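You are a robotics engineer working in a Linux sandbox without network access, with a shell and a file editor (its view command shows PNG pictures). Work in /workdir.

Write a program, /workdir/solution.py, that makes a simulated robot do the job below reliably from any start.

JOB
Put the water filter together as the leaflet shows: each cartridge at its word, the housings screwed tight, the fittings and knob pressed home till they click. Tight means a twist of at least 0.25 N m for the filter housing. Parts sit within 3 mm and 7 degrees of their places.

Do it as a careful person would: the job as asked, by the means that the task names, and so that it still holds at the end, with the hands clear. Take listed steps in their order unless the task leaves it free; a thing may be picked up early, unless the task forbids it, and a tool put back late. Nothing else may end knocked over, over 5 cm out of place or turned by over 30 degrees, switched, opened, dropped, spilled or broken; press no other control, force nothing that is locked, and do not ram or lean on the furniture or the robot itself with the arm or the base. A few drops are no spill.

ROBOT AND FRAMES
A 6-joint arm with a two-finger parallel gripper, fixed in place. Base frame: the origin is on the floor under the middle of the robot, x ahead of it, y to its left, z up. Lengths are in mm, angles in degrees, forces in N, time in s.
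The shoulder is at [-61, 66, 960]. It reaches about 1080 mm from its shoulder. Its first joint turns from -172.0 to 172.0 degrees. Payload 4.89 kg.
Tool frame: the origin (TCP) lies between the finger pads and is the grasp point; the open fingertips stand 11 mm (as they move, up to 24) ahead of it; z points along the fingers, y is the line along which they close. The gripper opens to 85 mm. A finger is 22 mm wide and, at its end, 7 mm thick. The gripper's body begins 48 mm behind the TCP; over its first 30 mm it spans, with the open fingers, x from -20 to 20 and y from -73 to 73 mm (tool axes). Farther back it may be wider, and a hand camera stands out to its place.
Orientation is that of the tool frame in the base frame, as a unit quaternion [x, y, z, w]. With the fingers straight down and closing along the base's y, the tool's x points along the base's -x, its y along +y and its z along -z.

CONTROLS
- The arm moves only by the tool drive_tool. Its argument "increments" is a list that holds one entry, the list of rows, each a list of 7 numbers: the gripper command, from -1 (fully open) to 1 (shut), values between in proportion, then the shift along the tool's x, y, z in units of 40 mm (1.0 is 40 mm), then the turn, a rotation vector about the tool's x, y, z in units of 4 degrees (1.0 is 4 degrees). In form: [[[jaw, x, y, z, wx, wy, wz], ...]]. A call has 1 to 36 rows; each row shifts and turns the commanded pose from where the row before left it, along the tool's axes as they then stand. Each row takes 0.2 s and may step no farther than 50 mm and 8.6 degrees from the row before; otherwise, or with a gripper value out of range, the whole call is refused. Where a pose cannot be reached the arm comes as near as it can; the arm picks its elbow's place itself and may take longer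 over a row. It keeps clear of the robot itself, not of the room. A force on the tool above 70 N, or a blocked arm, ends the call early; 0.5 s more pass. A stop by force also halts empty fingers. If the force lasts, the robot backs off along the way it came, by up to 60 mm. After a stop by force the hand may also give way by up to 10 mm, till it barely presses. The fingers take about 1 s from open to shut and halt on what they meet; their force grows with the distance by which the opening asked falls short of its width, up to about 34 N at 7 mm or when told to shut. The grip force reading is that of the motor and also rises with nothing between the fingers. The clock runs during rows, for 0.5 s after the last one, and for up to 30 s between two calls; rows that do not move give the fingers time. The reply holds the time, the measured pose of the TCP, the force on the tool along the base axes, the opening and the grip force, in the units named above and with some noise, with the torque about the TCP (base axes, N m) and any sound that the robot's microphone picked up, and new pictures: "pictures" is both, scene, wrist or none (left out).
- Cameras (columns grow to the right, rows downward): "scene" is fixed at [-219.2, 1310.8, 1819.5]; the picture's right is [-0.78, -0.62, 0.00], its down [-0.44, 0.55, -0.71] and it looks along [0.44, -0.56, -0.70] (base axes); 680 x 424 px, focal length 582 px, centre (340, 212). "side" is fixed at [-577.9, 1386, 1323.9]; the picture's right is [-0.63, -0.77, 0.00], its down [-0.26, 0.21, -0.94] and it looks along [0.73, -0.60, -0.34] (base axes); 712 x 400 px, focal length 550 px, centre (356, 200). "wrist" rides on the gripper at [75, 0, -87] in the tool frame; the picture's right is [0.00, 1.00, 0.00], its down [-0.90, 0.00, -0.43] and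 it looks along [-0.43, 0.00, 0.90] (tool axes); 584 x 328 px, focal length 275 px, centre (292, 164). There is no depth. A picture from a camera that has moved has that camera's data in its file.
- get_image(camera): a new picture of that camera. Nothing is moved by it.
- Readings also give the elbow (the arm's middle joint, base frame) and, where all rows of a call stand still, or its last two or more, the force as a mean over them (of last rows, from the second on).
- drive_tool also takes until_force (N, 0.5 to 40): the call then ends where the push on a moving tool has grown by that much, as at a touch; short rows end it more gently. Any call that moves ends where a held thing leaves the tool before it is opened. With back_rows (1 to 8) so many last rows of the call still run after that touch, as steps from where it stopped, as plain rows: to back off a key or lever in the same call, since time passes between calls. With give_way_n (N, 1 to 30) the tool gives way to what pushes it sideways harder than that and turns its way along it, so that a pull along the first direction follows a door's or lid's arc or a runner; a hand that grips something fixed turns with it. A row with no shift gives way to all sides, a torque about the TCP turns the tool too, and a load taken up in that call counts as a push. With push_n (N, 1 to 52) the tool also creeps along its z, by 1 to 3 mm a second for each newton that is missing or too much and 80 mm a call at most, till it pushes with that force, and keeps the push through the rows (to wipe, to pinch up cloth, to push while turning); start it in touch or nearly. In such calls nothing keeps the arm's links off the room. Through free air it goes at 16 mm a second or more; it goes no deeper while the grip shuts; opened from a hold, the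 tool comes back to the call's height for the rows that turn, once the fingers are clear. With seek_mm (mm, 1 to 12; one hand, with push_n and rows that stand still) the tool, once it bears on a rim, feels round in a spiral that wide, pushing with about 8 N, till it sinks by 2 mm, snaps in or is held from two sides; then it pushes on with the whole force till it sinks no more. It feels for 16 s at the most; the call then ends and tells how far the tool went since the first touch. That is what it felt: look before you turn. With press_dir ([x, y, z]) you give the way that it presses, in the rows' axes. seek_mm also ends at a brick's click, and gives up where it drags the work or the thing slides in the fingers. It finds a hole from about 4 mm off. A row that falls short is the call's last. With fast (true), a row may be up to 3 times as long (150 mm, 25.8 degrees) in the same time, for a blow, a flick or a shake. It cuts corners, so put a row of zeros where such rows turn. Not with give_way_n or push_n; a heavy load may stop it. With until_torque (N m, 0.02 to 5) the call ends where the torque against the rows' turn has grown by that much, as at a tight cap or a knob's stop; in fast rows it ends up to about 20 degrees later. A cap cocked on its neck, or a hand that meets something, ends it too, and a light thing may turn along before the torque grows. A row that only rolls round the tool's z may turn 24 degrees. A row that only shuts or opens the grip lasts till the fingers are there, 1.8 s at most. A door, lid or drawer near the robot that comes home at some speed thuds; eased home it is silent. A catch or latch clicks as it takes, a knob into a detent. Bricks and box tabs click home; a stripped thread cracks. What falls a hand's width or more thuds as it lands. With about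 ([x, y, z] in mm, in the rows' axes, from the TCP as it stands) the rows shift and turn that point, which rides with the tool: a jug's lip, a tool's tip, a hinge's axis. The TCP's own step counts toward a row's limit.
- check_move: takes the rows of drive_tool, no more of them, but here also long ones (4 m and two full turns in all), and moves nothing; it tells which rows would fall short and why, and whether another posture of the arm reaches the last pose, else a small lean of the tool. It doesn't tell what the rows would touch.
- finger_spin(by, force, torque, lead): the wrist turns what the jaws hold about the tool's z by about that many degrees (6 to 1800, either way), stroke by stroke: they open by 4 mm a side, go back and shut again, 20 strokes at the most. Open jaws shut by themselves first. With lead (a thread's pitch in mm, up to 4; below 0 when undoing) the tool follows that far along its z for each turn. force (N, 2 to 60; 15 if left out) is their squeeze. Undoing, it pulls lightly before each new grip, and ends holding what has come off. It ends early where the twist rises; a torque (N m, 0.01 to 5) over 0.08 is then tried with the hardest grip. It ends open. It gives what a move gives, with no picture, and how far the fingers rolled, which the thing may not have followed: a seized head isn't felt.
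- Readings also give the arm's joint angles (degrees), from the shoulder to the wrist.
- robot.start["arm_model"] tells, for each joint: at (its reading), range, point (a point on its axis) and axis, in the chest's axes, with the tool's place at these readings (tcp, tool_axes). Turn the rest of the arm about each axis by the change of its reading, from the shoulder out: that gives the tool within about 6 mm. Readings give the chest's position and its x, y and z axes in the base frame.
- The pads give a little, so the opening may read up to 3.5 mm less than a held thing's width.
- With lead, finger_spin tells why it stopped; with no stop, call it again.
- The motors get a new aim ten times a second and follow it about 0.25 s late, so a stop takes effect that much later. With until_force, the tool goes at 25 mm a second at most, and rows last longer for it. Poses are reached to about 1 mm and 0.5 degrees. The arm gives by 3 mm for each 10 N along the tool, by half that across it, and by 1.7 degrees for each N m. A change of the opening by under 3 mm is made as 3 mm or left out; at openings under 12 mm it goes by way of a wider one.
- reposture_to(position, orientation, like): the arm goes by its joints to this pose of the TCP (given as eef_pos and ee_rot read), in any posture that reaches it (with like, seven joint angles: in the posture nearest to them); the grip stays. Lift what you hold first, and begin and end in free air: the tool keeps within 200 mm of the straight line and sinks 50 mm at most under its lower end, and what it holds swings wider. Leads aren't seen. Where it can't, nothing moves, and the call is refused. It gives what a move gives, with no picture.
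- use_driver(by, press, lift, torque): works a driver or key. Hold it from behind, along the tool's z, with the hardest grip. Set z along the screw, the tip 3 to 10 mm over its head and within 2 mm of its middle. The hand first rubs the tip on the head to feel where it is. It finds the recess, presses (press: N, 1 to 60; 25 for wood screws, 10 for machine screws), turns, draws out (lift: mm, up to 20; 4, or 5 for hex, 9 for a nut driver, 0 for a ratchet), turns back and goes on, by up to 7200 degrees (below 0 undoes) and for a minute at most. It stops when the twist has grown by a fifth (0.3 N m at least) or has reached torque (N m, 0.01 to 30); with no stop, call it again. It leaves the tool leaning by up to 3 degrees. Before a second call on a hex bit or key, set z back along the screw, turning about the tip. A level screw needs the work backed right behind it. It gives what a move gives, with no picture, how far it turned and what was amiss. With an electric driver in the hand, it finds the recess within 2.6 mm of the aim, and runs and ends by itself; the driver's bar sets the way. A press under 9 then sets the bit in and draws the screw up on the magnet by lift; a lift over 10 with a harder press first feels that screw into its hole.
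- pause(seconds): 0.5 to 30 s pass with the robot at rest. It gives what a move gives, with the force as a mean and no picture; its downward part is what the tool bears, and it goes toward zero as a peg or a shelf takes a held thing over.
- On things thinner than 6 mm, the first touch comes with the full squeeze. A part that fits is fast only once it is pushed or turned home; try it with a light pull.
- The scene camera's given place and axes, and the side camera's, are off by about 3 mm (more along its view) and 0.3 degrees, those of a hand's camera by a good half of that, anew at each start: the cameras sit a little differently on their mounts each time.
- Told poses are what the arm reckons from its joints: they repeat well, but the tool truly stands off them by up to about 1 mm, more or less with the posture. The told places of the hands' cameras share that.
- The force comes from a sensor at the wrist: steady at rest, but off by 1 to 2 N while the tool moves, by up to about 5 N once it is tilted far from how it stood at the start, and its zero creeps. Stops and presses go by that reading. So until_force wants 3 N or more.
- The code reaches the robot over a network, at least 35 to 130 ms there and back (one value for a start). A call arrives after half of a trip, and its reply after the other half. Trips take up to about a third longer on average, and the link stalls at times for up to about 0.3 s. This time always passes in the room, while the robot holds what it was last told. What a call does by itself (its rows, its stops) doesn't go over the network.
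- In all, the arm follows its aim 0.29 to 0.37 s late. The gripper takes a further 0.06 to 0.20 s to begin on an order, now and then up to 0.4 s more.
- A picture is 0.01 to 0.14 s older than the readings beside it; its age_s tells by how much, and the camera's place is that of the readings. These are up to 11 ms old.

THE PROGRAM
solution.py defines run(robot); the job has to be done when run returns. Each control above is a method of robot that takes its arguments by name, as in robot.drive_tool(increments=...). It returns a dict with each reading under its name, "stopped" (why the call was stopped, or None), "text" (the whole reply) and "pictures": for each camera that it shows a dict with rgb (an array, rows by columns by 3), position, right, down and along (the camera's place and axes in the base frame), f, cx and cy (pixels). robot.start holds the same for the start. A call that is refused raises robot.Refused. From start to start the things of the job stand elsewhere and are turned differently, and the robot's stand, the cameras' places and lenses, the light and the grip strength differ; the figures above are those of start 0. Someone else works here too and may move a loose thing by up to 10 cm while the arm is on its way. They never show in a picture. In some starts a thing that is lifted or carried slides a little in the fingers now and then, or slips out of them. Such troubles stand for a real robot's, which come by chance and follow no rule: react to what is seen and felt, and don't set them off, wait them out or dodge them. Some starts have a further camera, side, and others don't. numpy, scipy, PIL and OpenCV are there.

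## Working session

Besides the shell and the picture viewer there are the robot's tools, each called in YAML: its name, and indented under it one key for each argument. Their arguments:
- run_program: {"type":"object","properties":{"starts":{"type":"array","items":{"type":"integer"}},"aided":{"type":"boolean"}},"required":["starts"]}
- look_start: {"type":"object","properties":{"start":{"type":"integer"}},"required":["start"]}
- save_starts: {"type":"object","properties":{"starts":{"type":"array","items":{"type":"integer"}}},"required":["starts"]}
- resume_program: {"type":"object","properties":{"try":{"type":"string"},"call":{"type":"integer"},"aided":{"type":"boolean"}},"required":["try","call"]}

Start 0 reads:
t: 0.0
eef_pos: [170.2, 486.3, 1060.1]
ee_rot: [0.0, 1.0, 0.0, 0.0]
ft_force: [0.0, 0.0, 0.0]
moment: [0.0, 0.0, 0.0]
opening: 85.1
grasp_force: 0.1
joint angles: [61.6, -0.4, 0.0, 102.6, 102.2, 90.0, 61.7]
elbow: [52.0, 1.1, 1385.0]
chest position: [0.1, -0.1, 959.8]
chest axes: [[1.0, 0.0, 0.0], [0.0, 1.0, 0.0], [0.0, 0.0, 1.0]]
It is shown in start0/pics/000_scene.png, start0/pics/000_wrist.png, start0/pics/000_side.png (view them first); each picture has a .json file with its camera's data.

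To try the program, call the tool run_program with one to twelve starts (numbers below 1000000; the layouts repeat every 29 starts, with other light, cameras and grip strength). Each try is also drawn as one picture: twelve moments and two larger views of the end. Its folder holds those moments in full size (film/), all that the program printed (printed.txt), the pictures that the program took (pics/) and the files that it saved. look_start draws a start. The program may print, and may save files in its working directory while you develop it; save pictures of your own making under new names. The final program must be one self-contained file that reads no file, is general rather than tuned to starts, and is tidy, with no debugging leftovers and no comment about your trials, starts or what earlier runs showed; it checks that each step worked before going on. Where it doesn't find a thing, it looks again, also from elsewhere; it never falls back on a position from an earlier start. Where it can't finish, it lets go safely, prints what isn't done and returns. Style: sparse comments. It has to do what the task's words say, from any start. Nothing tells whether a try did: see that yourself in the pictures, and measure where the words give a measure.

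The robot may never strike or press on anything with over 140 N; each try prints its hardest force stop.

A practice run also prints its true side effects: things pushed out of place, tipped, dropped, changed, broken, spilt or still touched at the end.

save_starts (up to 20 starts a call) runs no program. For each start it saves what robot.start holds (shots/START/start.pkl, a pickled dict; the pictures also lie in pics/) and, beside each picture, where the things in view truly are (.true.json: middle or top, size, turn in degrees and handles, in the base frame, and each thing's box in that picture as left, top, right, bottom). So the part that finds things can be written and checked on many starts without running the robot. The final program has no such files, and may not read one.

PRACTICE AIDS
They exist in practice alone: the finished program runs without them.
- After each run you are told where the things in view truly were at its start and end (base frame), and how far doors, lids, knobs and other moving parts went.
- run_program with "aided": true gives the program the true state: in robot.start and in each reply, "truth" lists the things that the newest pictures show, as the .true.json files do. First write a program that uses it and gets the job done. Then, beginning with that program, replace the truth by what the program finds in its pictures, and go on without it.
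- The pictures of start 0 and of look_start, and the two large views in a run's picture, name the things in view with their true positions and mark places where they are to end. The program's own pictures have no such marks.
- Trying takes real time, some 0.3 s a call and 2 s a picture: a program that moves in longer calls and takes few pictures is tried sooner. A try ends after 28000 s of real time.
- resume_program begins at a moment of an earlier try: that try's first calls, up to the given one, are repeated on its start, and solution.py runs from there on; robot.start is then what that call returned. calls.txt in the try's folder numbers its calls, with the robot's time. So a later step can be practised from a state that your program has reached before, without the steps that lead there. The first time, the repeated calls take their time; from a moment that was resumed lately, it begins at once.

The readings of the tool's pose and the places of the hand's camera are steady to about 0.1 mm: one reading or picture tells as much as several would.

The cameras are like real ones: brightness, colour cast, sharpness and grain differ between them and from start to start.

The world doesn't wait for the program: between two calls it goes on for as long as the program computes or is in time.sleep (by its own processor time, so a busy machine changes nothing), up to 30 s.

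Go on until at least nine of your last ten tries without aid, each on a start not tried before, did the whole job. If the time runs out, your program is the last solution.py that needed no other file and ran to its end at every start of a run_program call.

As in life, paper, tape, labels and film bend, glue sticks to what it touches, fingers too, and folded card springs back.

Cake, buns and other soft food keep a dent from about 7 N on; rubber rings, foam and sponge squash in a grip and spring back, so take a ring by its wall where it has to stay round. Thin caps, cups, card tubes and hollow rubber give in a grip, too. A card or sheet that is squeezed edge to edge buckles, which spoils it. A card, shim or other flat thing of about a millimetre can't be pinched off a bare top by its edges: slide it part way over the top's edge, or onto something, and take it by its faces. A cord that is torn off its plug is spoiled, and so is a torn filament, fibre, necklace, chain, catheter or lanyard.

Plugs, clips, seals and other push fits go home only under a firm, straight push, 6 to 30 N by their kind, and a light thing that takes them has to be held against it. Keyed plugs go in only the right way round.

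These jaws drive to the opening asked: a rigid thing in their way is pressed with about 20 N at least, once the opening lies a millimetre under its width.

```bash
cd /workdir; ls -laR . | head -50; cat start0/pics/*.json; nproc; python3 -V; pip list 2>/dev/null
```

```text
.:
total 16
drwxr-xr-x  4 agent agent 4096 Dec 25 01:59 .
drwxr-xr-x 22 root  root  4096 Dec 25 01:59 ..
drwxr-xr-x  2 agent agent 4096 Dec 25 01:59 pics
drwxr-xr-x  3 agent agent 4096 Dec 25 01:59 start0

./pics:
total 8
drwxr-xr-x 2 agent agent 4096 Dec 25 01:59 .
drwxr-xr-x 4 agent agent 4096 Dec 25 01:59 ..

./start0:
total 12
drwxr-xr-x 3 agent agent 4096 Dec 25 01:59 .
drwxr-xr-x 4 agent agent 4096 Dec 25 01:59 ..
drwxr-xr-x 2 agent agent 4096 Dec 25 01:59 pics

./start0/pics:
total 1236
drwxr-xr-x 2 agent agent   4096 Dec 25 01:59 .
drwxr-xr-x 3 agent agent   4096 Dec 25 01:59 ..
-rw-r--r-- 1 agent agent    198 Jan  1  1970 000_scene.json
-rw-r--r-- 1 agent agent 459228 Jan  1  1970 000_scene.png
-rw-r--r-- 1 agent agent    198 Jan  1  1970 000_side.json
-rw-r--r-- 1 agent agent 486756 Jan  1  1970 000_side.png
-rw-r--r-- 1 agent agent    185 Jan  1  1970 000_wrist.json
-rw-r--r-- 1 agent agent 292386 Jan  1  1970 000_wrist.png
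{"position": [-219.2, 1310.8, 1819.5], "right": [-0.7822, -0.623, 0.0], "down": [-0.4379, 0.5498, -0.7113], "along": [0.4431, -0.5563, -0.7029], "f": 582.5, "cx": 340.0, "cy": 212.0, "age_s": 0.029}{"position": [-577.9, 1386.0, 1323.9], "right": [-0.6347, -0.7727, 0.0], "down": [-0.2617, 0.215, -0.9409], "along": [0.7271, -0.5972, -0.3387], "f": 549.5, "cx": 356.0, "cy": 200.0, "age_s": 0.042}{"position": [94.8, 486.3, 1146.9], "right": [0.0, 1.0, 0.0003], "down": [0.9028, -0.0001, 0.43], "along": [0.43, 0.0003, -0.9028], "f": 274.7, "cx": 292.0, "cy": 164.0, "age_s": 0.037}2
Python 3.13.15
```

View /workdir/start0/pics/000_scene.png

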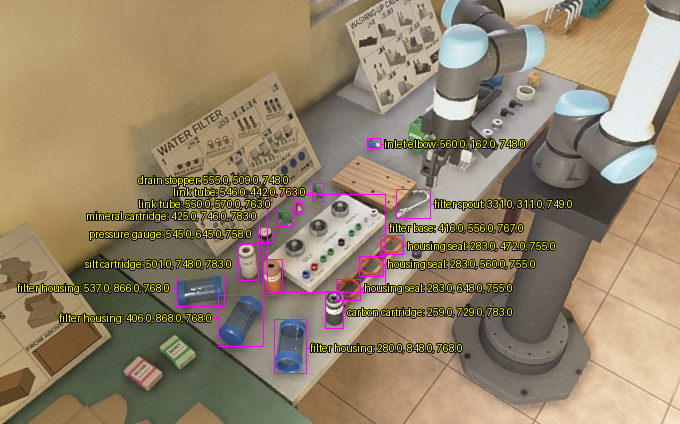

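View /workdir/start0/pics/000_wrist.png

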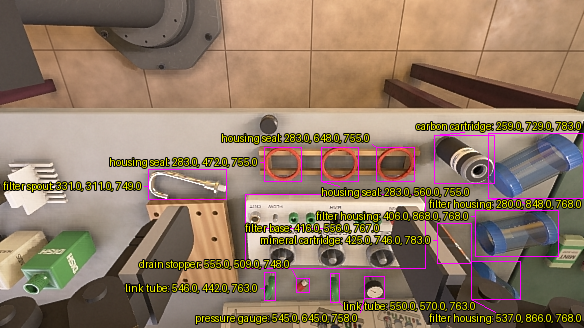

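View /workdir/start0/pics/000_side.png

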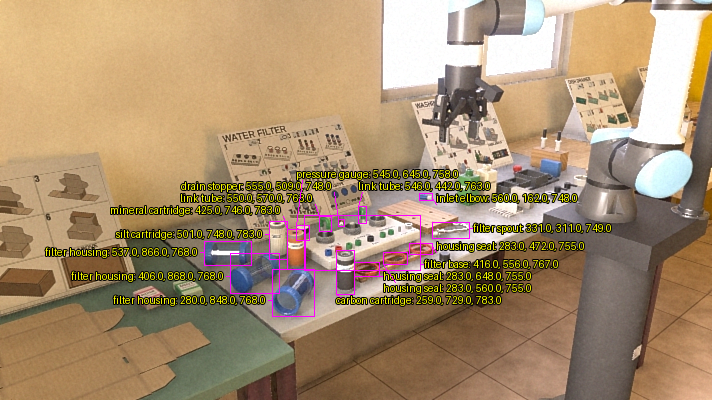

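save_starts:
  starts: [0,1,2,3,4,5,6,7,8,9,10,11,12,13,14,15,16,17,18,19]

```text
shots/0: start.pkl, pics/000_scene.true.json, pics/000_wrist.true.json, pics/000_side.true.json
shots/1: start.pkl, pics/000_scene.true.json, pics/000_wrist.true.json, pics/000_side.true.json
shots/2: start.pkl, pics/000_scene.true.json, pics/000_wrist.true.json, pics/000_side.true.json
shots/3: start.pkl, pics/000_scene.true.json, pics/000_wrist.true.json, pics/000_side.true.json
shots/4: start.pkl, pics/000_scene.true.json, pics/000_wrist.true.json, pics/000_side.true.json
shots/5: start.pkl, pics/000_scene.true.json, pics/000_wrist.true.json, pics/000_side.true.json
shots/6: start.pkl, pics/000_scene.true.json, pics/000_wrist.true.json, pics/000_side.true.json
shots/7: start.pkl, pics/000_scene.true.json, pics/000_wrist.true.json, pics/000_side.true.json
shots/8: start.pkl, pics/000_scene.true.json, pics/000_wrist.true.json, pics/000_side.true.json
shots/9: start.pkl, pics/000_scene.true.json, pics/000_wrist.true.json, pics/000_side.true.json
shots/10: start.pkl, pics/000_scene.true.json, pics/000_wrist.true.json, pics/000_side.true.json
shots/11: start.pkl, pics/000_scene.true.json, pics/000_wrist.true.json, pics/000_side.true.json
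shots/12: start.pkl, pics/000_scene.true.json, pics/000_wrist.true.json, pics/000_side.true.json
shots/13: start.pkl, pics/000_scene.true.json, pics/000_wrist.true.json, pics/000_side.true.json
shots/14: start.pkl, pics/000_scene.true.json, pics/000_wrist.true.json, pics/000_side.true.json
shots/15: start.pkl, pics/000_scene.true.json, pics/000_wrist.true.json, pics/000_side.true.json
shots/16: start.pkl, pics/000_scene.true.json, pics/000_wrist.true.json, pics/000_side.true.json
shots/17: start.pkl, pics/000_scene.true.json, pics/000_wrist.true.json, pics/000_side.true.json
shots/18: start.pkl, pics/000_scene.true.json, pics/000_wrist.true.json, pics/000_side.true.json
shots/19: start.pkl, pics/000_scene.true.json, pics/000_wrist.true.json, pics/000_side.true.json
```

look_start:
  start: 1

```text
t: 0.0
eef_pos: [307.9, -392.6, 1086.1]
ee_rot: [0.0, 1.0, 0.0, 0.0]
ft_force: [0.0, 0.0, 0.0]
moment: [0.0, 0.0, 0.0]
opening: 85.0
grasp_force: 0.0
joint angles: [-74.5, -5.9, 0.0, 103.9, 98.0, 90.0, -74.5]
elbow: [54.9, 44.0, 1383.0]
chest position: [-0.0, 0.0, 959.8]
chest axes: [[1.0, 0.0, 0.0], [0.0, 1.0, 0.0], [0.0, 0.0, 1.0]]
pictures: runs/002_start1/pics/000_scene.png, runs/002_start1/pics/000_wrist.png, runs/002_start1/pics/000_side.png
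```

```bash
cd /workdir; ls -R shots/0 runs; cat shots/0/pics/000_scene.true.json | python3 -m json.tool --compact; python3 -c "
import pickle
d=pickle.load(open('shots/0/start.pkl','rb'))
for k,v in d.items():
    if k!='pictures': print(k,':',v)
for k,v in d['pictures'].items(): print(k,{a:(b if a!='rgb' else b.shape) for a,b in v.items()})
"
```

```text
runs:
002_start1

runs/002_start1:
pics

runs/002_start1/pics:
000_scene.json
000_scene.png
000_side.json
000_side.png
000_wrist.json
000_wrist.png

shots/0:
pics
start.pkl

shots/0/pics:
000_scene.json
000_scene.png
000_scene.true.json
000_side.json
000_side.png
000_side.true.json
000_wrist.json
000_wrist.png
000_wrist.true.json
{"time_s":0.0,"things":[{"name":"filter base","centre":[416.0,556.0,767.0],"size":[296.0,140.0,54.0],"yaw":-91.0,"tilt":0,"foot_top_z":[740.0,794.0],"box":[267,194,385,292]},{"name":"housing seal","centre":[283.0,648.0,755.0],"size":[57.0,57.0,6.0],"yaw":-90.0,"tilt":0,"foot_top_z":[752.0,758.0],"box":[336,279,360,300]},{"name":"silt cartridge","centre":[501.0,748.0,783.0],"size":[38.0,38.0,86.0],"yaw":-12.0,"tilt":0,"foot_top_z":[740.0,826.0],"box":[238,244,258,280]},{"name":"housing seal","centre":[283.0,560.0,755.0],"size":[57.0,57.0,6.0],"yaw":-90.0,"tilt":0,"foot_top_z":[752.0,758.0],"box":[359,256,383,276]},{"name":"carbon cartridge","centre":[259.0,729.0,783.0],"size":[38.0,38.0,86.0],"yaw":12.0,"tilt":0,"foot_top_z":[740.0,826.0],"box":[325,291,343,328]},{"name":"housing seal","centre":[283.0,472.0,755.0],"size":[57.0,57.0,6.0],"yaw":-90.0,"tilt":0,"foot_top_z":[752.0,758.0],"box":[380,235,403,254]},{"name":"mineral cartridge","centre":[425.0,746.0,783.0],"size":[38.0,38.0,86.0],"yaw":-101.0,"tilt":0,"foot_top_z":[740.0,826.0],"box":[263,259,282,295]},{"name":"link tube","centre":[550.0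,570.0,763.0],"size":[43.0,14.0,46.0],"yaw":7.0,"tilt":0,"foot_top_z":[740.0,786.0],"box":[277,209,292,226]},{"name":"link tube","centre":[546.0,442.0,763.0],"size":[43.0,14.0,46.0],"yaw":-20.0,"tilt":0,"foot_top_z":[740.0,786.0],"box":[312,183,323,201]},{"name":"filter housing","centre":[280.0,848.0,768.0],"size":[57.0,57.0,98.0],"yaw":126.0,"tilt":90,"foot_top_z":[740.0,797.0],"box":[274,319,306,373]},{"name":"filter housing","centre":[406.0,868.0,768.0],"size":[57.0,57.0,98.0],"yaw":-74.0,"tilt":90,"foot_top_z":[740.0,797.0],"box":[218,295,263,346]},{"name":"filter housing","centre":[537.0,866.0,768.0],"size":[57.0,57.0,98.0],"yaw":50.0,"tilt":90,"foot_top_z":[740.0,797.0],"box":[176,275,224,306]},{"name":"inlet elbow","centre":[560.0,162.0,748.0],"size":[33.0,16.0,38.0],"yaw":125.0,"tilt":90,"foot_top_z":[739.0,756.0],"box":[367,138,380,148]},{"name":"drain stopper","centre":[555.0,509.0,748.0],"size":[16.0,16.0,28.0],"yaw":143.0,"tilt":90,"foot_top_z":[740.0,756.0],"box":[295,202,302,212]},{"name":"pressure gauge","centre":[545.0,645.0,758.0],"size":[34.0,34.0,35.0],"yaw":11.0,"tilt":0,"foot_top_z":[740.0,775.0],"box":[258,227,272,242]},{"name":"filter spout","centre":[331.0,311.0,749.0],"size":[24.0,62.0,128.0],"yaw":-128.0,"tilt":94,"foot_top_z":[731.0,767.0],"box":[396,189,430,218]}]}
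stopped : None
text : t: 0.0
eef_pos: [170.2, 486.3, 1060.1]
ee_rot: [0.0, 1.0, 0.0, 0.0]
ft_force: [0.0, 0.0, 0.0]
moment: [0.0, 0.0, 0.0]
opening: 85.1
grasp_force: 0.1
joint angles: [61.6, -0.4, 0.0, 102.6, 102.2, 90.0, 61.7]
elbow: [52.0, 1.1, 1385.0]
chest position: [0.1, -0.1, 959.8]
chest axes: [[1.0, 0.0, 0.0], [0.0, 1.0, 0.0], [0.0, 0.0, 1.0]]
t : 0.0
eef_pos : [170.2, 486.3, 1060.1]
ee_rot : [0.0, 1.0, 0.0, 0.0]
ft_force : [0.0, 0.0, 0.0]
moment : [0.0, 0.0, 0.0]
opening : 85.1
grasp_force : 0.1
joint angles : [61.6, -0.4, 0.0, 102.6, 102.2, 90.0, 61.7]
elbow : [52.0, 1.1, 1385.0]
chest position : [0.1, -0.1, 959.8]
chest axes : [[1.0, 0.0, 0.0], [0.0, 1.0, 0.0], [0.0, 0.0, 1.0]]
arm_model : {'at': [61.64, -0.39, 0.0, 102.61, 102.21, 90.0, 61.65], 'range': [[-170.0, 170.0], [-95.0, 112.0], [0.0, 0.0], [2.0, 164.0], [-66.0, 273.0], [-170.0, 170.0], [-175.0, 175.0]], 'point': [[60.0, 0.0, 0.0], [-61.4, 65.5, 0.0], [-61.4, 65.5, 0.0], [52.5, 0.8, 425.0], [234.4, 337.9, 342.0], [122.7, 398.3, 342.0], [170.2, 486.2, 242.0]], 'axis': [[0.0, 0.0, 1.0], [-0.88, 0.475, 0.0], [0.0, 0.0, 0.0], [-0.88, 0.475, 0.0], [0.88, -0.475, 0.0], [-0.475, -0.88, 0.0001], [0.0, -0.0001, -1.0]], 'slides': [False, False, False, False, False, False, False], 'tcp': [170.2, 486.2, 100.0], 'tool_axes': [[-1.0, 0.0002, 0.0], [0.0002, 1.0, -0.0001], [0.0, -0.0001, -1.0]]}
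scene {'position': array([-219.2, 1310.8, 1819.5]), 'right': array([-0.7822, -0.623 ,  0.    ]), 'down': array([-0.4379,  0.5498, -0.7113]), 'along': array([ 0.4431, -0.5563, -0.7029]), 'f': 582.5, 'cx': 340.0, 'cy': 212.0, 'age_s': 0.029, 'rgb': (424, 680, 3)}
wrist {'position': array([  94.8,  486.3, 1146.9]), 'right': array([0.e+00, 1.e+00, 3.e-04]), 'down': array([ 9.028e-01, -1.000e-04,  4.300e-01]), 'along': array([ 4.300e-01,  3.000e-04, -9.028e-01]), 'f': 274.7, 'cx': 292.0, 'cy': 164.0, 'age_s': 0.037, 'rgb': (328, 584, 3)}
side {'position': array([-577.9, 1386. , 1323.9]), 'right': array([-0.6347, -0.7727,  0.    ]), 'down': array([-0.2617,  0.215 , -0.9409]), 'along': array([ 0.7271, -0.5972, -0.3387]), 'f': 549.5, 'cx': 356.0, 'cy': 200.0, 'age_s': 0.042, 'rgb': (400, 712, 3)}
```

View /workdir/runs/002_start1/pics/000_scene.png

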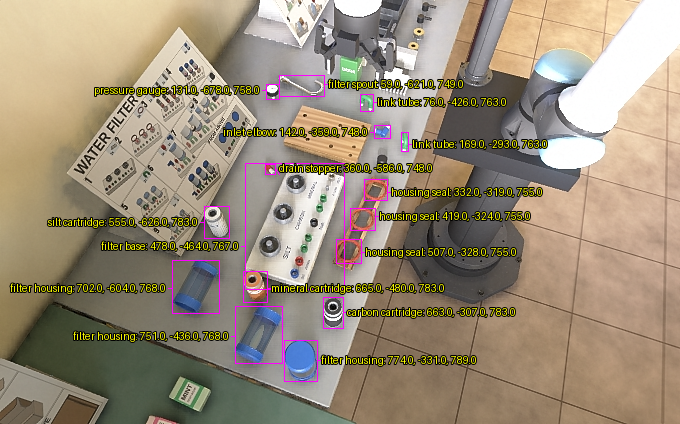

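save_starts:
  starts: [20,21,22,23,24,25,26,27,28,29,30,31,32,33,34,35,36,37,38,39]

```text
shots/20: start.pkl, pics/000_scene.true.json, pics/000_wrist.true.json, pics/000_side.true.json
shots/21: start.pkl, pics/000_scene.true.json, pics/000_wrist.true.json, pics/000_side.true.json
shots/22: start.pkl, pics/000_scene.true.json, pics/000_wrist.true.json, pics/000_side.true.json
shots/23: start.pkl, pics/000_scene.true.json, pics/000_wrist.true.json, pics/000_side.true.json
shots/24: start.pkl, pics/000_scene.true.json, pics/000_wrist.true.json, pics/000_side.true.json
shots/25: start.pkl, pics/000_scene.true.json, pics/000_wrist.true.json, pics/000_side.true.json
shots/26: start.pkl, pics/000_scene.true.json, pics/000_wrist.true.json, pics/000_side.true.json
shots/27: start.pkl, pics/000_scene.true.json, pics/000_wrist.true.json, pics/000_side.true.json
shots/28: start.pkl, pics/000_scene.true.json, pics/000_wrist.true.json, pics/000_side.true.json
shots/29: start.pkl, pics/000_scene.true.json, pics/000_wrist.true.json, pics/000_side.true.json
shots/30: start.pkl, pics/000_scene.true.json, pics/000_wrist.true.json, pics/000_side.true.json
shots/31: start.pkl, pics/000_scene.true.json, pics/000_wrist.true.json, pics/000_side.true.json
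shots/32: start.pkl, pics/000_scene.true.json, pics/000_wrist.true.json, pics/000_side.true.json
shots/33: start.pkl, pics/000_scene.true.json, pics/000_wrist.true.json, pics/000_side.true.json
shots/34: start.pkl, pics/000_scene.true.json, pics/000_wrist.true.json, pics/000_side.true.json
shots/35: start.pkl, pics/000_scene.true.json, pics/000_wrist.true.json, pics/000_side.true.json
shots/36: start.pkl, pics/000_scene.true.json, pics/000_wrist.true.json, pics/000_side.true.json
shots/37: start.pkl, pics/000_scene.true.json, pics/000_wrist.true.json, pics/000_side.true.json
shots/38: start.pkl, pics/000_scene.true.json, pics/000_wrist.true.json, pics/000_side.true.json
shots/39: start.pkl, pics/000_scene.true.json, pics/000_wrist.true.json, pics/000_side.true.json
```

```bash
cd /workdir; mkdir -p dev; cat > dev/lst.py <<'E'
import json,glob,pickle,sys,numpy as np
for s in range(0,31):
    th={}
    for f in glob.glob(f'shots/{s}/pics/*.true.json'):
        for t in json.load(open(f))['things']:
            th[(t['name'],tuple(t['centre']))]=t
    d=pickle.load(open(f'shots/{s}/start.pkl','rb'))
    b=[t for k,t in th.items() if k[0]=='filter base'][0]
    a=np.radians(b['yaw']);R=np.array([[np.cos(a),np.sin(a)],[-np.sin(a),np.cos(a)]])
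    print('==',s,list(d['pictures']),d['eef_pos'],'chest',d['chest position'][2],'base',b['centre'],b['yaw'],b['foot_top_z'],b['size'],len(th))
    if s<4 or len(sys.argv)>1:
      for k in sorted(th):
        t=th[k]
        l=R@(np.array(t['centre'][:2])-b['centre'][:2])
        print('   ',k[0],t['centre'],l.round(),t['size'],t['yaw'],t['tilt'],t['foot_top_z'],{a:b for a,b in t.items() if a not in ('name','centre','size','yaw','tilt','foot_top_z','box')})
E
python3 dev/lst.py
```

```text
== 0 ['scene', 'wrist', 'side'] [170.2, 486.3, 1060.1] chest 959.8 base [416.0, 556.0, 767.0] -91.0 [740.0, 794.0] [296.0, 140.0, 54.0] 16
    carbon cartridge [259.0, 729.0, 783.0] [-170. -160.] [38.0, 38.0, 86.0] 12.0 0 [740.0, 826.0] {}
    drain stopper [555.0, 509.0, 748.0] [ 45. 140.] [16.0, 16.0, 28.0] 143.0 90 [740.0, 756.0] {}
    filter base [416.0, 556.0, 767.0] [0. 0.] [296.0, 140.0, 54.0] -91.0 0 [740.0, 794.0] {}
    filter housing [280.0, 848.0, 768.0] [-290. -141.] [57.0, 57.0, 98.0] 126.0 90 [740.0, 797.0] {}
    filter housing [406.0, 868.0, 768.0] [-312.  -15.] [57.0, 57.0, 98.0] -74.0 90 [740.0, 797.0] {}
    filter housing [537.0, 866.0, 768.0] [-312.  116.] [57.0, 57.0, 98.0] 50.0 90 [740.0, 797.0] {}
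    filter spout [331.0, 311.0, 749.0] [246. -81.] [24.0, 62.0, 128.0] -128.0 94 [731.0, 767.0] {}
    housing seal [283.0, 472.0, 755.0] [  86. -132.] [57.0, 57.0, 6.0] -90.0 0 [752.0, 758.0] {}
    housing seal [283.0, 560.0, 755.0] [  -2. -133.] [57.0, 57.0, 6.0] -90.0 0 [752.0, 758.0] {}
    housing seal [283.0, 648.0, 755.0] [ -90. -135.] [57.0, 57.0, 6.0] -90.0 0 [752.0, 758.0] {}
    inlet elbow [560.0, 162.0, 748.0] [391. 151.] [33.0, 16.0, 38.0] 125.0 90 [739.0, 756.0] {}
    link tube [546.0, 442.0, 763.0] [112. 132.] [43.0, 14.0, 46.0] -20.0 0 [740.0, 786.0] {}
    link tube [550.0, 570.0, 763.0] [-16. 134.] [43.0, 14.0, 46.0] 7.0 0 [740.0, 786.0] {}
    mineral cartridge [425.0, 746.0, 783.0] [-190.    6.] [38.0, 38.0, 86.0] -101.0 0 [740.0, 826.0] {}
    pressure gauge [545.0, 645.0, 758.0] [-91. 127.] [34.0, 34.0, 35.0] 11.0 0 [740.0, 775.0] {}
    silt cartridge [501.0, 748.0, 783.0] [-193.   82.] [38.0, 38.0, 86.0] -12.0 0 [740.0, 826.0] {}
== 1 ['scene', 'wrist', 'side'] [307.9, -392.6, 1086.1] chest 959.8 base [478.0, -464.0, 767.0] -178.0 [740.0, 794.0] [296.0, 140.0, 54.0] 16
    carbon cartridge [663.0, -307.0, 783.0] [-190. -150.] [38.0, 38.0, 86.0] 41.0 0 [740.0, 826.0] {}
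    drain stopper [360.0, -586.0, 748.0] [122. 118.] [16.0, 16.0, 28.0] 60.0 90 [740.0, 756.0] {}
    filter base [478.0, -464.0, 767.0] [0. 0.] [296.0, 140.0, 54.0] -178.0 0 [740.0, 794.0] {}
    filter housing [702.0, -604.0, 768.0] [-219.  148.] [57.0, 57.0, 98.0] 0.0 90 [740.0, 797.0] {}
    filter housing [751.0, -436.0, 768.0] [-274.  -18.] [57.0, 57.0, 98.0] 177.0 90 [740.0, 797.0] {}
    filter housing [774.0, -331.0, 789.0] [-300. -123.] [57.0, 57.0, 98.0] 175.0 0 [740.0, 838.0] {}
    filter spout [59.0, -621.0, 749.0] [424. 142.] [24.0, 62.0, 128.0] 56.0 94 [731.0, 767.0] {}
    housing seal [332.0, -319.0, 755.0] [ 141. -150.] [57.0, 57.0, 6.0] 177.0 0 [752.0, 758.0] {}
    housing seal [419.0, -324.0, 755.0] [  54. -142.] [57.0, 57.0, 6.0] 177.0 0 [752.0, 758.0] {}
    housing seal [507.0, -328.0, 755.0] [ -34. -135.] [57.0, 57.0, 6.0] 177.0 0 [752.0, 758.0] {}
    inlet elbow [142.0, -359.0, 748.0] [ 332. -117.] [33.0, 16.0, 38.0] 82.0 90 [739.0, 756.0] {}
    link tube [76.0, -426.0, 763.0] [400. -52.] [43.0, 14.0, 46.0] 72.0 0 [740.0, 786.0] {}
    link tube [169.0, -293.0, 763.0] [ 303. -182.] [43.0, 14.0, 46.0] -159.0 0 [740.0, 786.0] {}
    mineral cartridge [665.0, -480.0, 783.0] [-186.   23.] [38.0, 38.0, 86.0] -180.0 0 [740.0, 826.0] {}
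    pressure gauge [131.0, -678.0, 758.0] [354. 202.] [34.0, 34.0, 35.0] -116.0 0 [740.0, 775.0] {}
    silt cartridge [555.0, -626.0, 783.0] [-71. 165.] [38.0, 38.0, 86.0] -133.0 0 [740.0, 826.0] {}
== 2 ['scene', 'wrist', 'side'] [222.7, 473.3, 1089.1] chest 960.1 base [427.0, 560.0, 767.0] -90.0 [740.0, 794.0] [296.0, 140.0, 54.0] 16
    carbon cartridge [290.0, 741.0, 783.0] [-181. -137.] [38.0, 38.0, 86.0] -121.0 0 [740.0, 826.0] {}
    drain stopper [331.0, 439.0, 748.0] [121. -96.] [16.0, 16.0, 28.0] -87.0 90 [740.0, 756.0] {}
    filter base [427.0, 560.0, 767.0] [0. 0.] [296.0, 140.0, 54.0] -90.0 0 [740.0, 794.0] {}
    filter housing [343.0, 859.0, 789.0] [-299.  -84.] [57.0, 57.0, 98.0] -110.0 0 [740.0, 838.0] {}
    filter housing [472.0, 875.0, 789.0] [-315.   45.] [57.0, 57.0, 98.0] -97.0 0 [740.0, 838.0] {}
    filter housing [551.0, 865.0, 768.0] [-305.  124.] [57.0, 57.0, 98.0] 89.0 90 [740.0, 797.0] {}
    filter spout [301.0, 227.0, 749.0] [ 333. -126.] [24.0, 62.0, 128.0] -71.0 94 [731.0, 767.0] {}
    housing seal [264.0, 629.0, 755.0] [ -69. -163.] [57.0, 57.0, 6.0] -86.0 0 [752.0, 758.0] {}
    housing seal [270.0, 541.0, 755.0] [  19. -157.] [57.0, 57.0, 6.0] -86.0 0 [752.0, 758.0] {}
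    housing seal [276.0, 453.0, 755.0] [ 107. -151.] [57.0, 57.0, 6.0] -86.0 0 [752.0, 758.0] {}
    inlet elbow [573.0, 169.0, 748.0] [391. 146.] [33.0, 16.0, 38.0] -59.0 90 [739.0, 756.0] {}
    link tube [438.0, 193.0, 763.0] [367.  11.] [43.0, 14.0, 46.0] 87.0 0 [740.0, 786.0] {}
    link tube [571.0, 488.0, 763.0] [ 72. 144.] [43.0, 14.0, 46.0] -27.0 0 [740.0, 786.0] {}
    mineral cartridge [494.0, 774.0, 783.0] [-214.   67.] [38.0, 38.0, 86.0] -61.0 0 [740.0, 826.0] {}
    pressure gauge [601.0, 288.0, 758.0] [272. 174.] [34.0, 34.0, 35.0] 43.0 0 [740.0, 775.0] {}
    silt cartridge [557.0, 642.0, 783.0] [-82. 130.] [38.0, 38.0, 86.0] -57.0 0 [740.0, 826.0] {}
== 3 ['scene', 'wrist', 'side'] [200.1, -399.8, 1007.9] chest 959.6 base [469.0, -458.0, 767.0] -179.0 [740.0, 794.0] [296.0, 140.0, 54.0] 16
    carbon cartridge [659.0, -353.0, 783.0] [-192. -102.] [38.0, 38.0, 86.0] -69.0 0 [740.0, 826.0] {}
    drain stopper [427.0, -618.0, 748.0] [ 45. 159.] [16.0, 16.0, 28.0] -35.0 90 [740.0, 756.0] {}
    filter base [469.0, -458.0, 767.0] [0. 0.] [296.0, 140.0, 54.0] -179.0 0 [740.0, 794.0] {}
    filter housing [754.0, -672.0, 768.0] [-281.  219.] [57.0, 57.0, 98.0] 141.0 90 [740.0, 797.0] {}
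    filter housing [762.0, -355.0, 768.0] [-295.  -98.] [57.0, 57.0, 98.0] -170.0 90 [740.0, 797.0] {}
    filter housing [775.0, -476.0, 768.0] [-306.   23.] [57.0, 57.0, 98.0] -109.0 90 [740.0, 797.0] {}
    filter spout [84.0, -534.0, 749.0] [386.  69.] [24.0, 62.0, 128.0] 52.0 94 [731.0, 767.0] {}
    housing seal [390.0, -304.0, 755.0] [  76. -155.] [57.0, 57.0, 6.0] 175.0 0 [752.0, 758.0] {}
    housing seal [478.0, -311.0, 755.0] [ -12. -147.] [57.0, 57.0, 6.0] 175.0 0 [752.0, 758.0] {}
    housing seal [565.0, -318.0, 755.0] [ -98. -138.] [57.0, 57.0, 6.0] 175.0 0 [752.0, 758.0] {}
    inlet elbow [218.0, -373.0, 748.0] [249. -89.] [33.0, 16.0, 38.0] 29.0 90 [739.0, 756.0] {}
    link tube [81.0, -410.0, 763.0] [387. -55.] [43.0, 14.0, 46.0] 119.0 0 [740.0, 786.0] {}
    link tube [104.0, -305.0, 763.0] [ 362. -159.] [43.0, 14.0, 46.0] -150.0 0 [740.0, 786.0] {}
    mineral cartridge [669.0, -437.0, 783.0] [-200.  -18.] [38.0, 38.0, 86.0] 9.0 0 [740.0, 826.0] {}
    pressure gauge [297.0, -335.0, 758.0] [ 170. -126.] [34.0, 34.0, 35.0] -38.0 0 [740.0, 775.0] {}
    silt cartridge [545.0, -589.0, 783.0] [-74. 132.] [38.0, 38.0, 86.0] -106.0 0 [740.0, 826.0] {}
== 4 ['scene', 'wrist', 'side'] [554.2, 81.1, 1025.9] chest 960.1 base [410.0, 394.0, 767.0] -92.0 [740.0, 794.0] [296.0, 140.0, 54.0] 16
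== 5 ['scene', 'wrist', 'side'] [186.5, -528.0, 1024.7] chest 960.1 base [442.0, -525.0, 767.0] 179.0 [740.0, 794.0] [296.0, 140.0, 54.0] 16
== 6 ['scene', 'wrist', 'side'] [204.7, -577.3, 1082.6] chest 959.9 base [484.0, -525.0, 767.0] 180.0 [740.0, 794.0] [296.0, 140.0, 54.0] 16
== 7 ['scene', 'wrist', 'side'] [357.1, 491.8, 985.5] chest 960.0 base [413.0, 492.0, 767.0] -88.0 [740.0, 794.0] [296.0, 140.0, 54.0] 16
== 8 ['scene', 'wrist', 'side'] [428.9, -63.4, 1054.8] chest 960.0 base [509.0, -579.0, 767.0] 180.0 [740.0, 794.0] [296.0, 140.0, 54.0] 16
== 9 ['scene', 'wrist', 'side'] [430.8, -397.0, 1084.4] chest 960.0 base [462.0, -497.0, 767.0] 179.0 [740.0, 794.0] [296.0, 140.0, 54.0] 16
== 10 ['scene', 'wrist', 'side'] [202.0, -396.7, 1045.8] chest 960.1 base [394.0, -457.0, 767.0] 178.0 [740.0, 794.0] [296.0, 140.0, 54.0] 16
== 11 ['scene', 'wrist', 'side'] [416.4, -288.3, 1000.8] chest 960.1 base [419.0, -520.0, 767.0] -175.0 [740.0, 794.0] [296.0, 140.0, 54.0] 16
== 12 ['scene', 'wrist', 'side'] [487.6, -417.6, 998.9] chest 960.0 base [510.0, -477.0, 767.0] -180.0 [740.0, 794.0] [296.0, 140.0, 54.0] 16
== 13 ['scene', 'wrist', 'side'] [517.9, -189.4, 1000.3] chest 960.0 base [554.0, -552.0, 767.0] -178.0 [740.0, 794.0] [296.0, 140.0, 54.0] 16
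== 14 ['scene', 'wrist', 'side'] [170.0, -568.1, 1025.0] chest 960.1 base [528.0, -552.0, 767.0] -180.0 [740.0, 794.0] [296.0, 140.0, 54.0] 16
== 15 ['scene', 'wrist', 'side'] [594.2, 111.5, 994.8] chest 959.9 base [478.0, 453.0, 767.0] -93.0 [740.0, 794.0] [296.0, 140.0, 54.0] 16
== 16 ['scene', 'wrist', 'side'] [51.0, -612.4, 1028.2] chest 960.1 base [547.0, -457.0, 767.0] 180.0 [740.0, 794.0] [296.0, 140.0, 54.0] 16
== 17 ['scene', 'wrist', 'side'] [-87.5, 556.3, 1000.8] chest 960.1 base [441.0, 504.0, 767.0] -88.0 [740.0, 794.0] [296.0, 140.0, 54.0] 16
== 18 ['scene', 'wrist', 'side'] [338.0, -388.7, 1002.4] chest 960.0 base [493.0, -471.0, 767.0] 178.0 [740.0, 794.0] [296.0, 140.0, 54.0] 16
== 19 ['scene', 'wrist', 'side'] [410.7, -173.6, 1078.0] chest 960.1 base [405.0, -555.0, 767.0] 179.0 [740.0, 794.0] [296.0, 140.0, 54.0] 16
== 20 ['scene', 'wrist', 'side'] [454.8, -137.0, 1037.2] chest 959.9 base [442.0, -570.0, 767.0] 179.0 [740.0, 794.0] [296.0, 140.0, 54.0] 16
== 21 ['scene', 'wrist', 'side'] [255.3, -385.5, 1038.2] chest 960.0 base [560.0, -527.0, 767.0] -180.0 [740.0, 794.0] [296.0, 140.0, 54.0] 16
== 22 ['scene', 'wrist', 'side'] [331.5, -527.5, 1087.1] chest 960.1 base [560.0, -477.0, 767.0] 180.0 [740.0, 794.0] [296.0, 140.0, 54.0] 16
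== 23 ['scene', 'wrist', 'side'] [-49.0, -558.3, 1053.3] chest 959.9 base [410.0, -527.0, 767.0] -180.0 [740.0, 794.0] [296.0, 140.0, 54.0] 16
== 24 ['scene', 'wrist', 'side'] [348.7, -301.8, 1000.9] chest 959.8 base [445.0, -574.0, 767.0] 180.0 [740.0, 794.0] [296.0, 140.0, 54.0] 16
== 25 ['scene', 'wrist', 'side'] [146.5, -629.0, 1020.7] chest 959.9 base [512.0, -569.0, 767.0] -176.0 [740.0, 794.0] [296.0, 140.0, 54.0] 16
== 26 ['scene', 'wrist', 'side'] [-93.4, 547.2, 1017.2] chest 959.9 base [415.0, 519.0, 767.0] -89.0 [740.0, 794.0] [296.0, 140.0, 54.0] 16
== 27 ['scene', 'wrist', 'side'] [300.9, -393.5, 1020.4] chest 960.1 base [520.0, -474.0, 767.0] 179.0 [740.0, 794.0] [296.0, 140.0, 54.0] 16
== 28 ['scene', 'wrist', 'side'] [85.1, -549.5, 988.4] chest 960.1 base [502.0, -516.0, 767.0] -177.0 [740.0, 794.0] [296.0, 140.0, 54.0] 16
== 29 ['scene', 'wrist', 'side'] [371.5, 368.1, 1030.0] chest 960.1 base [416.0, 556.0, 767.0] -91.0 [740.0, 794.0] [296.0, 140.0, 54.0] 16
== 30 ['scene', 'wrist', 'side'] [232.7, -564.1, 1074.9] chest 960.0 base [478.0, -464.0, 767.0] -178.0 [740.0, 794.0] [296.0, 140.0, 54.0] 16
```

```bash
cd /workdir; python3 - <<'E'
import cv2,numpy as np,json,glob
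ims=[]
for s in range(0,12):
    im=cv2.imread(f'shots/{s}/pics/000_scene.png'); ims.append(cv2.resize(im,(680,424)))
cv2.imwrite('dev/m1.png',np.vstack([np.hstack(ims[i:i+3]) for i in range(0,12,3)]))
for s in range(0,40):
    print(s,[ (json.load(open(f))['f'],cv2.imread(f.replace('.json','.png')).shape[:2]) for f in sorted(glob.glob(f'shots/{s}/pics/000_*.json')) if 'true' not in f], json.load(open(f'shots/{s}/pics/000_scene.json'))['position'])
E
```

```text
0 [(582.5, (424, 680)), (549.5, (400, 712)), (274.7, (328, 584))] [-219.2, 1310.8, 1819.5]
1 [(468.8, (424, 680)), (549.5, (400, 712)), (274.7, (328, 584))] [938.5, -198.6, 1722.4]
2 [(582.5, (424, 680)), (540.6, (400, 712)), (274.7, (328, 584))] [-18.2, 1541.5, 1673.5]
3 [(523.4, (424, 680)), (549.5, (400, 712)), (274.7, (328, 584))] [974.4, 15.4, 1546.0]
4 [(474.0, (424, 680)), (549.5, (400, 712)), (274.7, (328, 584))] [185.8, 1108.0, 1483.0]
5 [(474.7, (424, 680)), (505.4, (400, 712)), (274.7, (328, 584))] [1069.6, -93.4, 1454.4]
6 [(479.7, (424, 680)), (523.6, (400, 712)), (274.7, (328, 584))] [941.0, 21.4, 1560.3]
7 [(582.5, (424, 680)), (515.1, (400, 712)), (274.7, (328, 584))] [-290.7, 1323.3, 1573.3]
8 [(582.5, (424, 680)), (532.9, (400, 712)), (274.7, (328, 584))] [1112.4, 120.1, 1408.7]
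9 [(481.8, (424, 680)), (549.5, (400, 712)), (274.7, (328, 584))] [954.3, -6.2, 1632.9]
10 [(505.9, (424, 680)), (549.5, (400, 712)), (274.7, (328, 584))] [840.0, 16.3, 1589.4]
11 [(496.5, (424, 680)), (549.5, (400, 712)), (274.7, (328, 584))] [920.9, -38.7, 1592.0]
12 [(527.9, (424, 680)), (549.5, (400, 712)), (274.7, (328, 584))] [1225.7, -156.8, 1385.8]
13 [(582.5, (424, 680)), (489.3, (400, 712)), (274.7, (328, 584))] [1214.8, -8.6, 1845.1]
14 [(498.1, (424, 680)), (549.5, (400, 712)), (274.7, (328, 584))] [1151.8, -71.9, 1376.6]
15 [(455.4, (424, 680)), (549.5, (400, 712)), (274.7, (328, 584))] [194.8, 1129.3, 1494.9]
16 [(426.1, (424, 680)), (549.5, (400, 712)), (274.7, (328, 584))] [1198.5, -272.6, 1545.9]
17 [(507.9, (424, 680)), (549.5, (400, 712)), (274.7, (328, 584))] [158.9, 1276.9, 1477.0]
18 [(582.5, (424, 680)), (549.5, (400, 712)), (274.7, (328, 584))] [1323.9, 35.7, 1769.9]
19 [(582.5, (424, 680)), (549.5, (400, 712)), (274.7, (328, 584))] [-540.8, -78.1, 1743.7]
20 [(468.6, (424, 680)), (549.5, (400, 712)), (274.7, (328, 584))] [1051.7, -336.5, 1620.1]
21 [(541.1, (424, 680)), (549.5, (400, 712)), (274.7, (328, 584))] [1231.4, -75.8, 1395.1]
22 [(503.2, (424, 680)), (549.5, (400, 712)), (274.7, (328, 584))] [1025.1, 14.9, 1600.1]
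23 [(555.7, (424, 680)), (549.5, (400, 712)), (274.7, (328, 584))] [1156.5, -66.1, 1826.4]
24 [(539.2, (424, 680)), (527.9, (400, 712)), (274.7, (328, 584))] [1003.0, -32.3, 1453.0]
25 [(481.6, (424, 680)), (487.1, (400, 712)), (274.7, (328, 584))] [1090.4, -68.0, 1441.1]
26 [(582.5, (424, 680)), (549.5, (400, 712)), (274.7, (328, 584))] [-354.8, 1236.6, 1765.2]
27 [(437.9, (424, 680)), (549.5, (400, 712)), (274.7, (328, 584))] [1137.6, -279.8, 1534.9]
28 [(429.3, (424, 680)), (549.5, (400, 712)), (274.7, (328, 584))] [1022.5, -242.6, 1612.9]
29 [(576.5, (424, 680)), (549.5, (400, 712)), (274.7, (328, 584))] [-69.5, 1210.2, 1967.4]
30 [(485.7, (424, 680)), (549.5, (400, 712)), (274.7, (328, 584))] [994.6, 23.9, 1587.9]
31 [(582.5, (424, 680)), (549.5, (400, 712)), (274.7, (328, 584))] [-141.9, 1554.1, 1584.2]
32 [(508.2, (424, 680)), (549.5, (400, 712)), (274.7, (328, 584))] [1023.3, -58.1, 1545.0]
33 [(548.4, (424, 680)), (485.2, (400, 712)), (274.7, (328, 584))] [209.1, 952.5, 1637.2]
34 [(462.1, (424, 680)), (501.0, (400, 712)), (274.7, (328, 584))] [1030.9, -102.0, 1503.9]
35 [(582.5, (424, 680)), (549.5, (400, 712)), (274.7, (328, 584))] [1043.2, 49.8, 1475.6]
36 [(582.5, (424, 680)), (549.5, (400, 712)), (274.7, (328, 584))] [98.6, 1362.2, 1749.4]
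37 [(582.5, (424, 680)), (549.5, (400, 712)), (274.7, (328, 584))] [-555.5, -111.8, 1583.4]
38 [(582.5, (424, 680)), (549.5, (400, 712)), (274.7, (328, 584))] [1154.2, 30.9, 1939.2]
39 [(546.3, (424, 680)), (549.5, (400, 712)), (274.7, (328, 584))] [998.2, 12.8, 1457.0]
```

View /workdir/dev/m1.png

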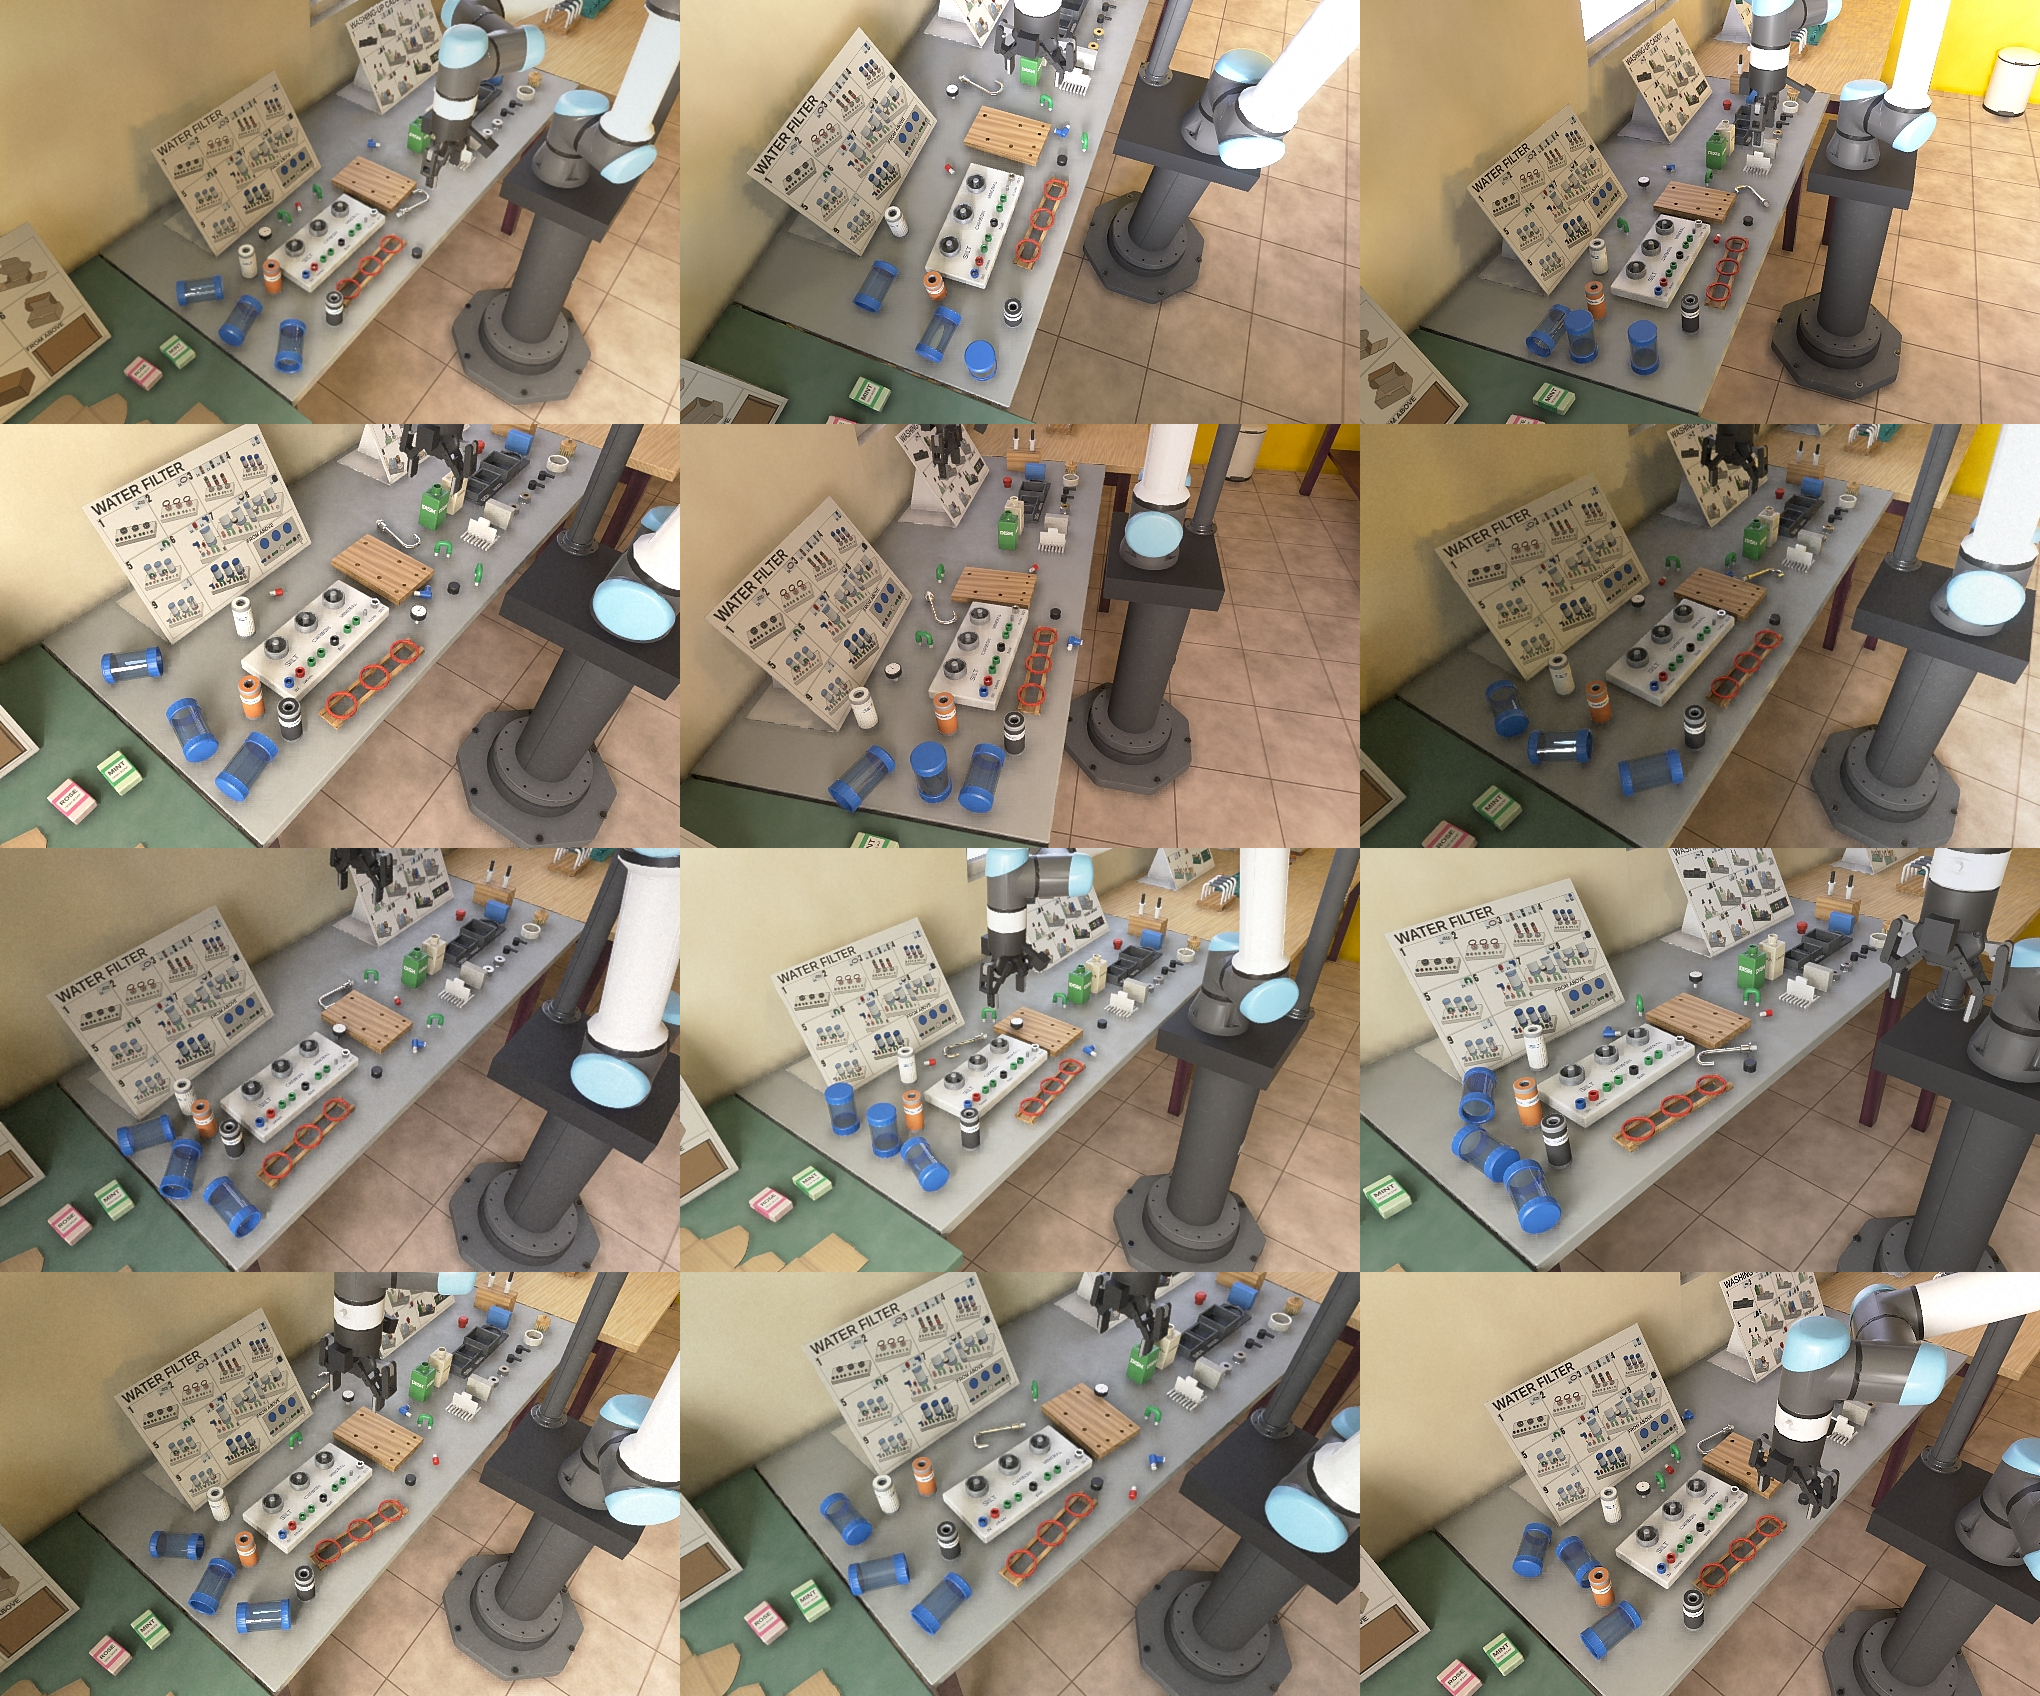

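```bash
cd /workdir; cat > solution.py <<'E'
import numpy as np, pickle, os, sys
from scipy.spatial.transform import Rotation as Rot

class Arm:
    def __init__(s, robot):
        s.r=robot; s.jaw=-1; s.take(robot.start)
    def take(s,d):
        s.d=d; s.p=np.array(d['eef_pos'],float); s.R=Rot.from_quat(d['ee_rot']).as_matrix(); return d
    def rows(s,p,R,step=45,ang=8):
        rv=Rot.from_matrix(s.R.T@R).as_rotvec()
        n=max(1,int(np.ceil(max(np.linalg.norm(p-s.p)/step,np.degrees(np.linalg.norm(rv))/ang))))
        out=[];Rc=s.R
        for i in range(n):
            out.append([s.jaw,*(Rc.T@(p-s.p)/n/40),*(np.degrees(rv)/n/4)])
            Rc=Rc@Rot.from_rotvec(rv/n).as_matrix()
        return out
    def go(s,p,R,**k):
        rows=s.rows(np.array(p,float),R)
        d=s.take(s.r.drive_tool(increments=[[list(map(float,r)) for r in rows]],**k))
        print('go',np.round(p),'->',s.p,np.degrees(Rot.from_matrix(s.R.T@R).magnitude()).round(2),d['stopped'],d['joint angles'],d['t'])
        return d

def tool(az,pitch=0):
    # tool x (camera side) points to azimuth az+180; z pitched toward az
    R=Rot.from_euler('z',az,degrees=True).as_matrix()@Rot.from_euler('y',-pitch,degrees=True).as_matrix()@np.diag([-1.,1,-1])
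    return R
def cam_at(R,target,dist):
    al=R@np.array([-.43,0,.903]); return np.array(target)-al*dist-R@np.array([75,0,-87])

def run(robot):
    print(os.getcwd(),sys.version,[m for m in dir(robot) if not m.startswith('_')])
    print(robot.start.get('truth'))
    a=Arm(robot)
    R=tool(0,35)
    d=a.go(cam_at(R,[660,570,880],330),R,pictures='wrist')
    print(d['text'])
    for y in (680,570,460):
        for z in (930,830):
            a.go(cam_at(R,[660,y,z],210),R,pictures='wrist')
    R=tool(0,0)
    a.go([400,560,1000],R)
    for y in (650,560,470):
        a.go(cam_at(R,[400,y,770],190),R,pictures='wrist')
    R=tool(0,-25)
    for t in ([416,556,770],[416,330,770],[400,800,770]):
        a.go(cam_at(R,t,300),R,pictures='wrist')
E
```

```text
(no output)
```

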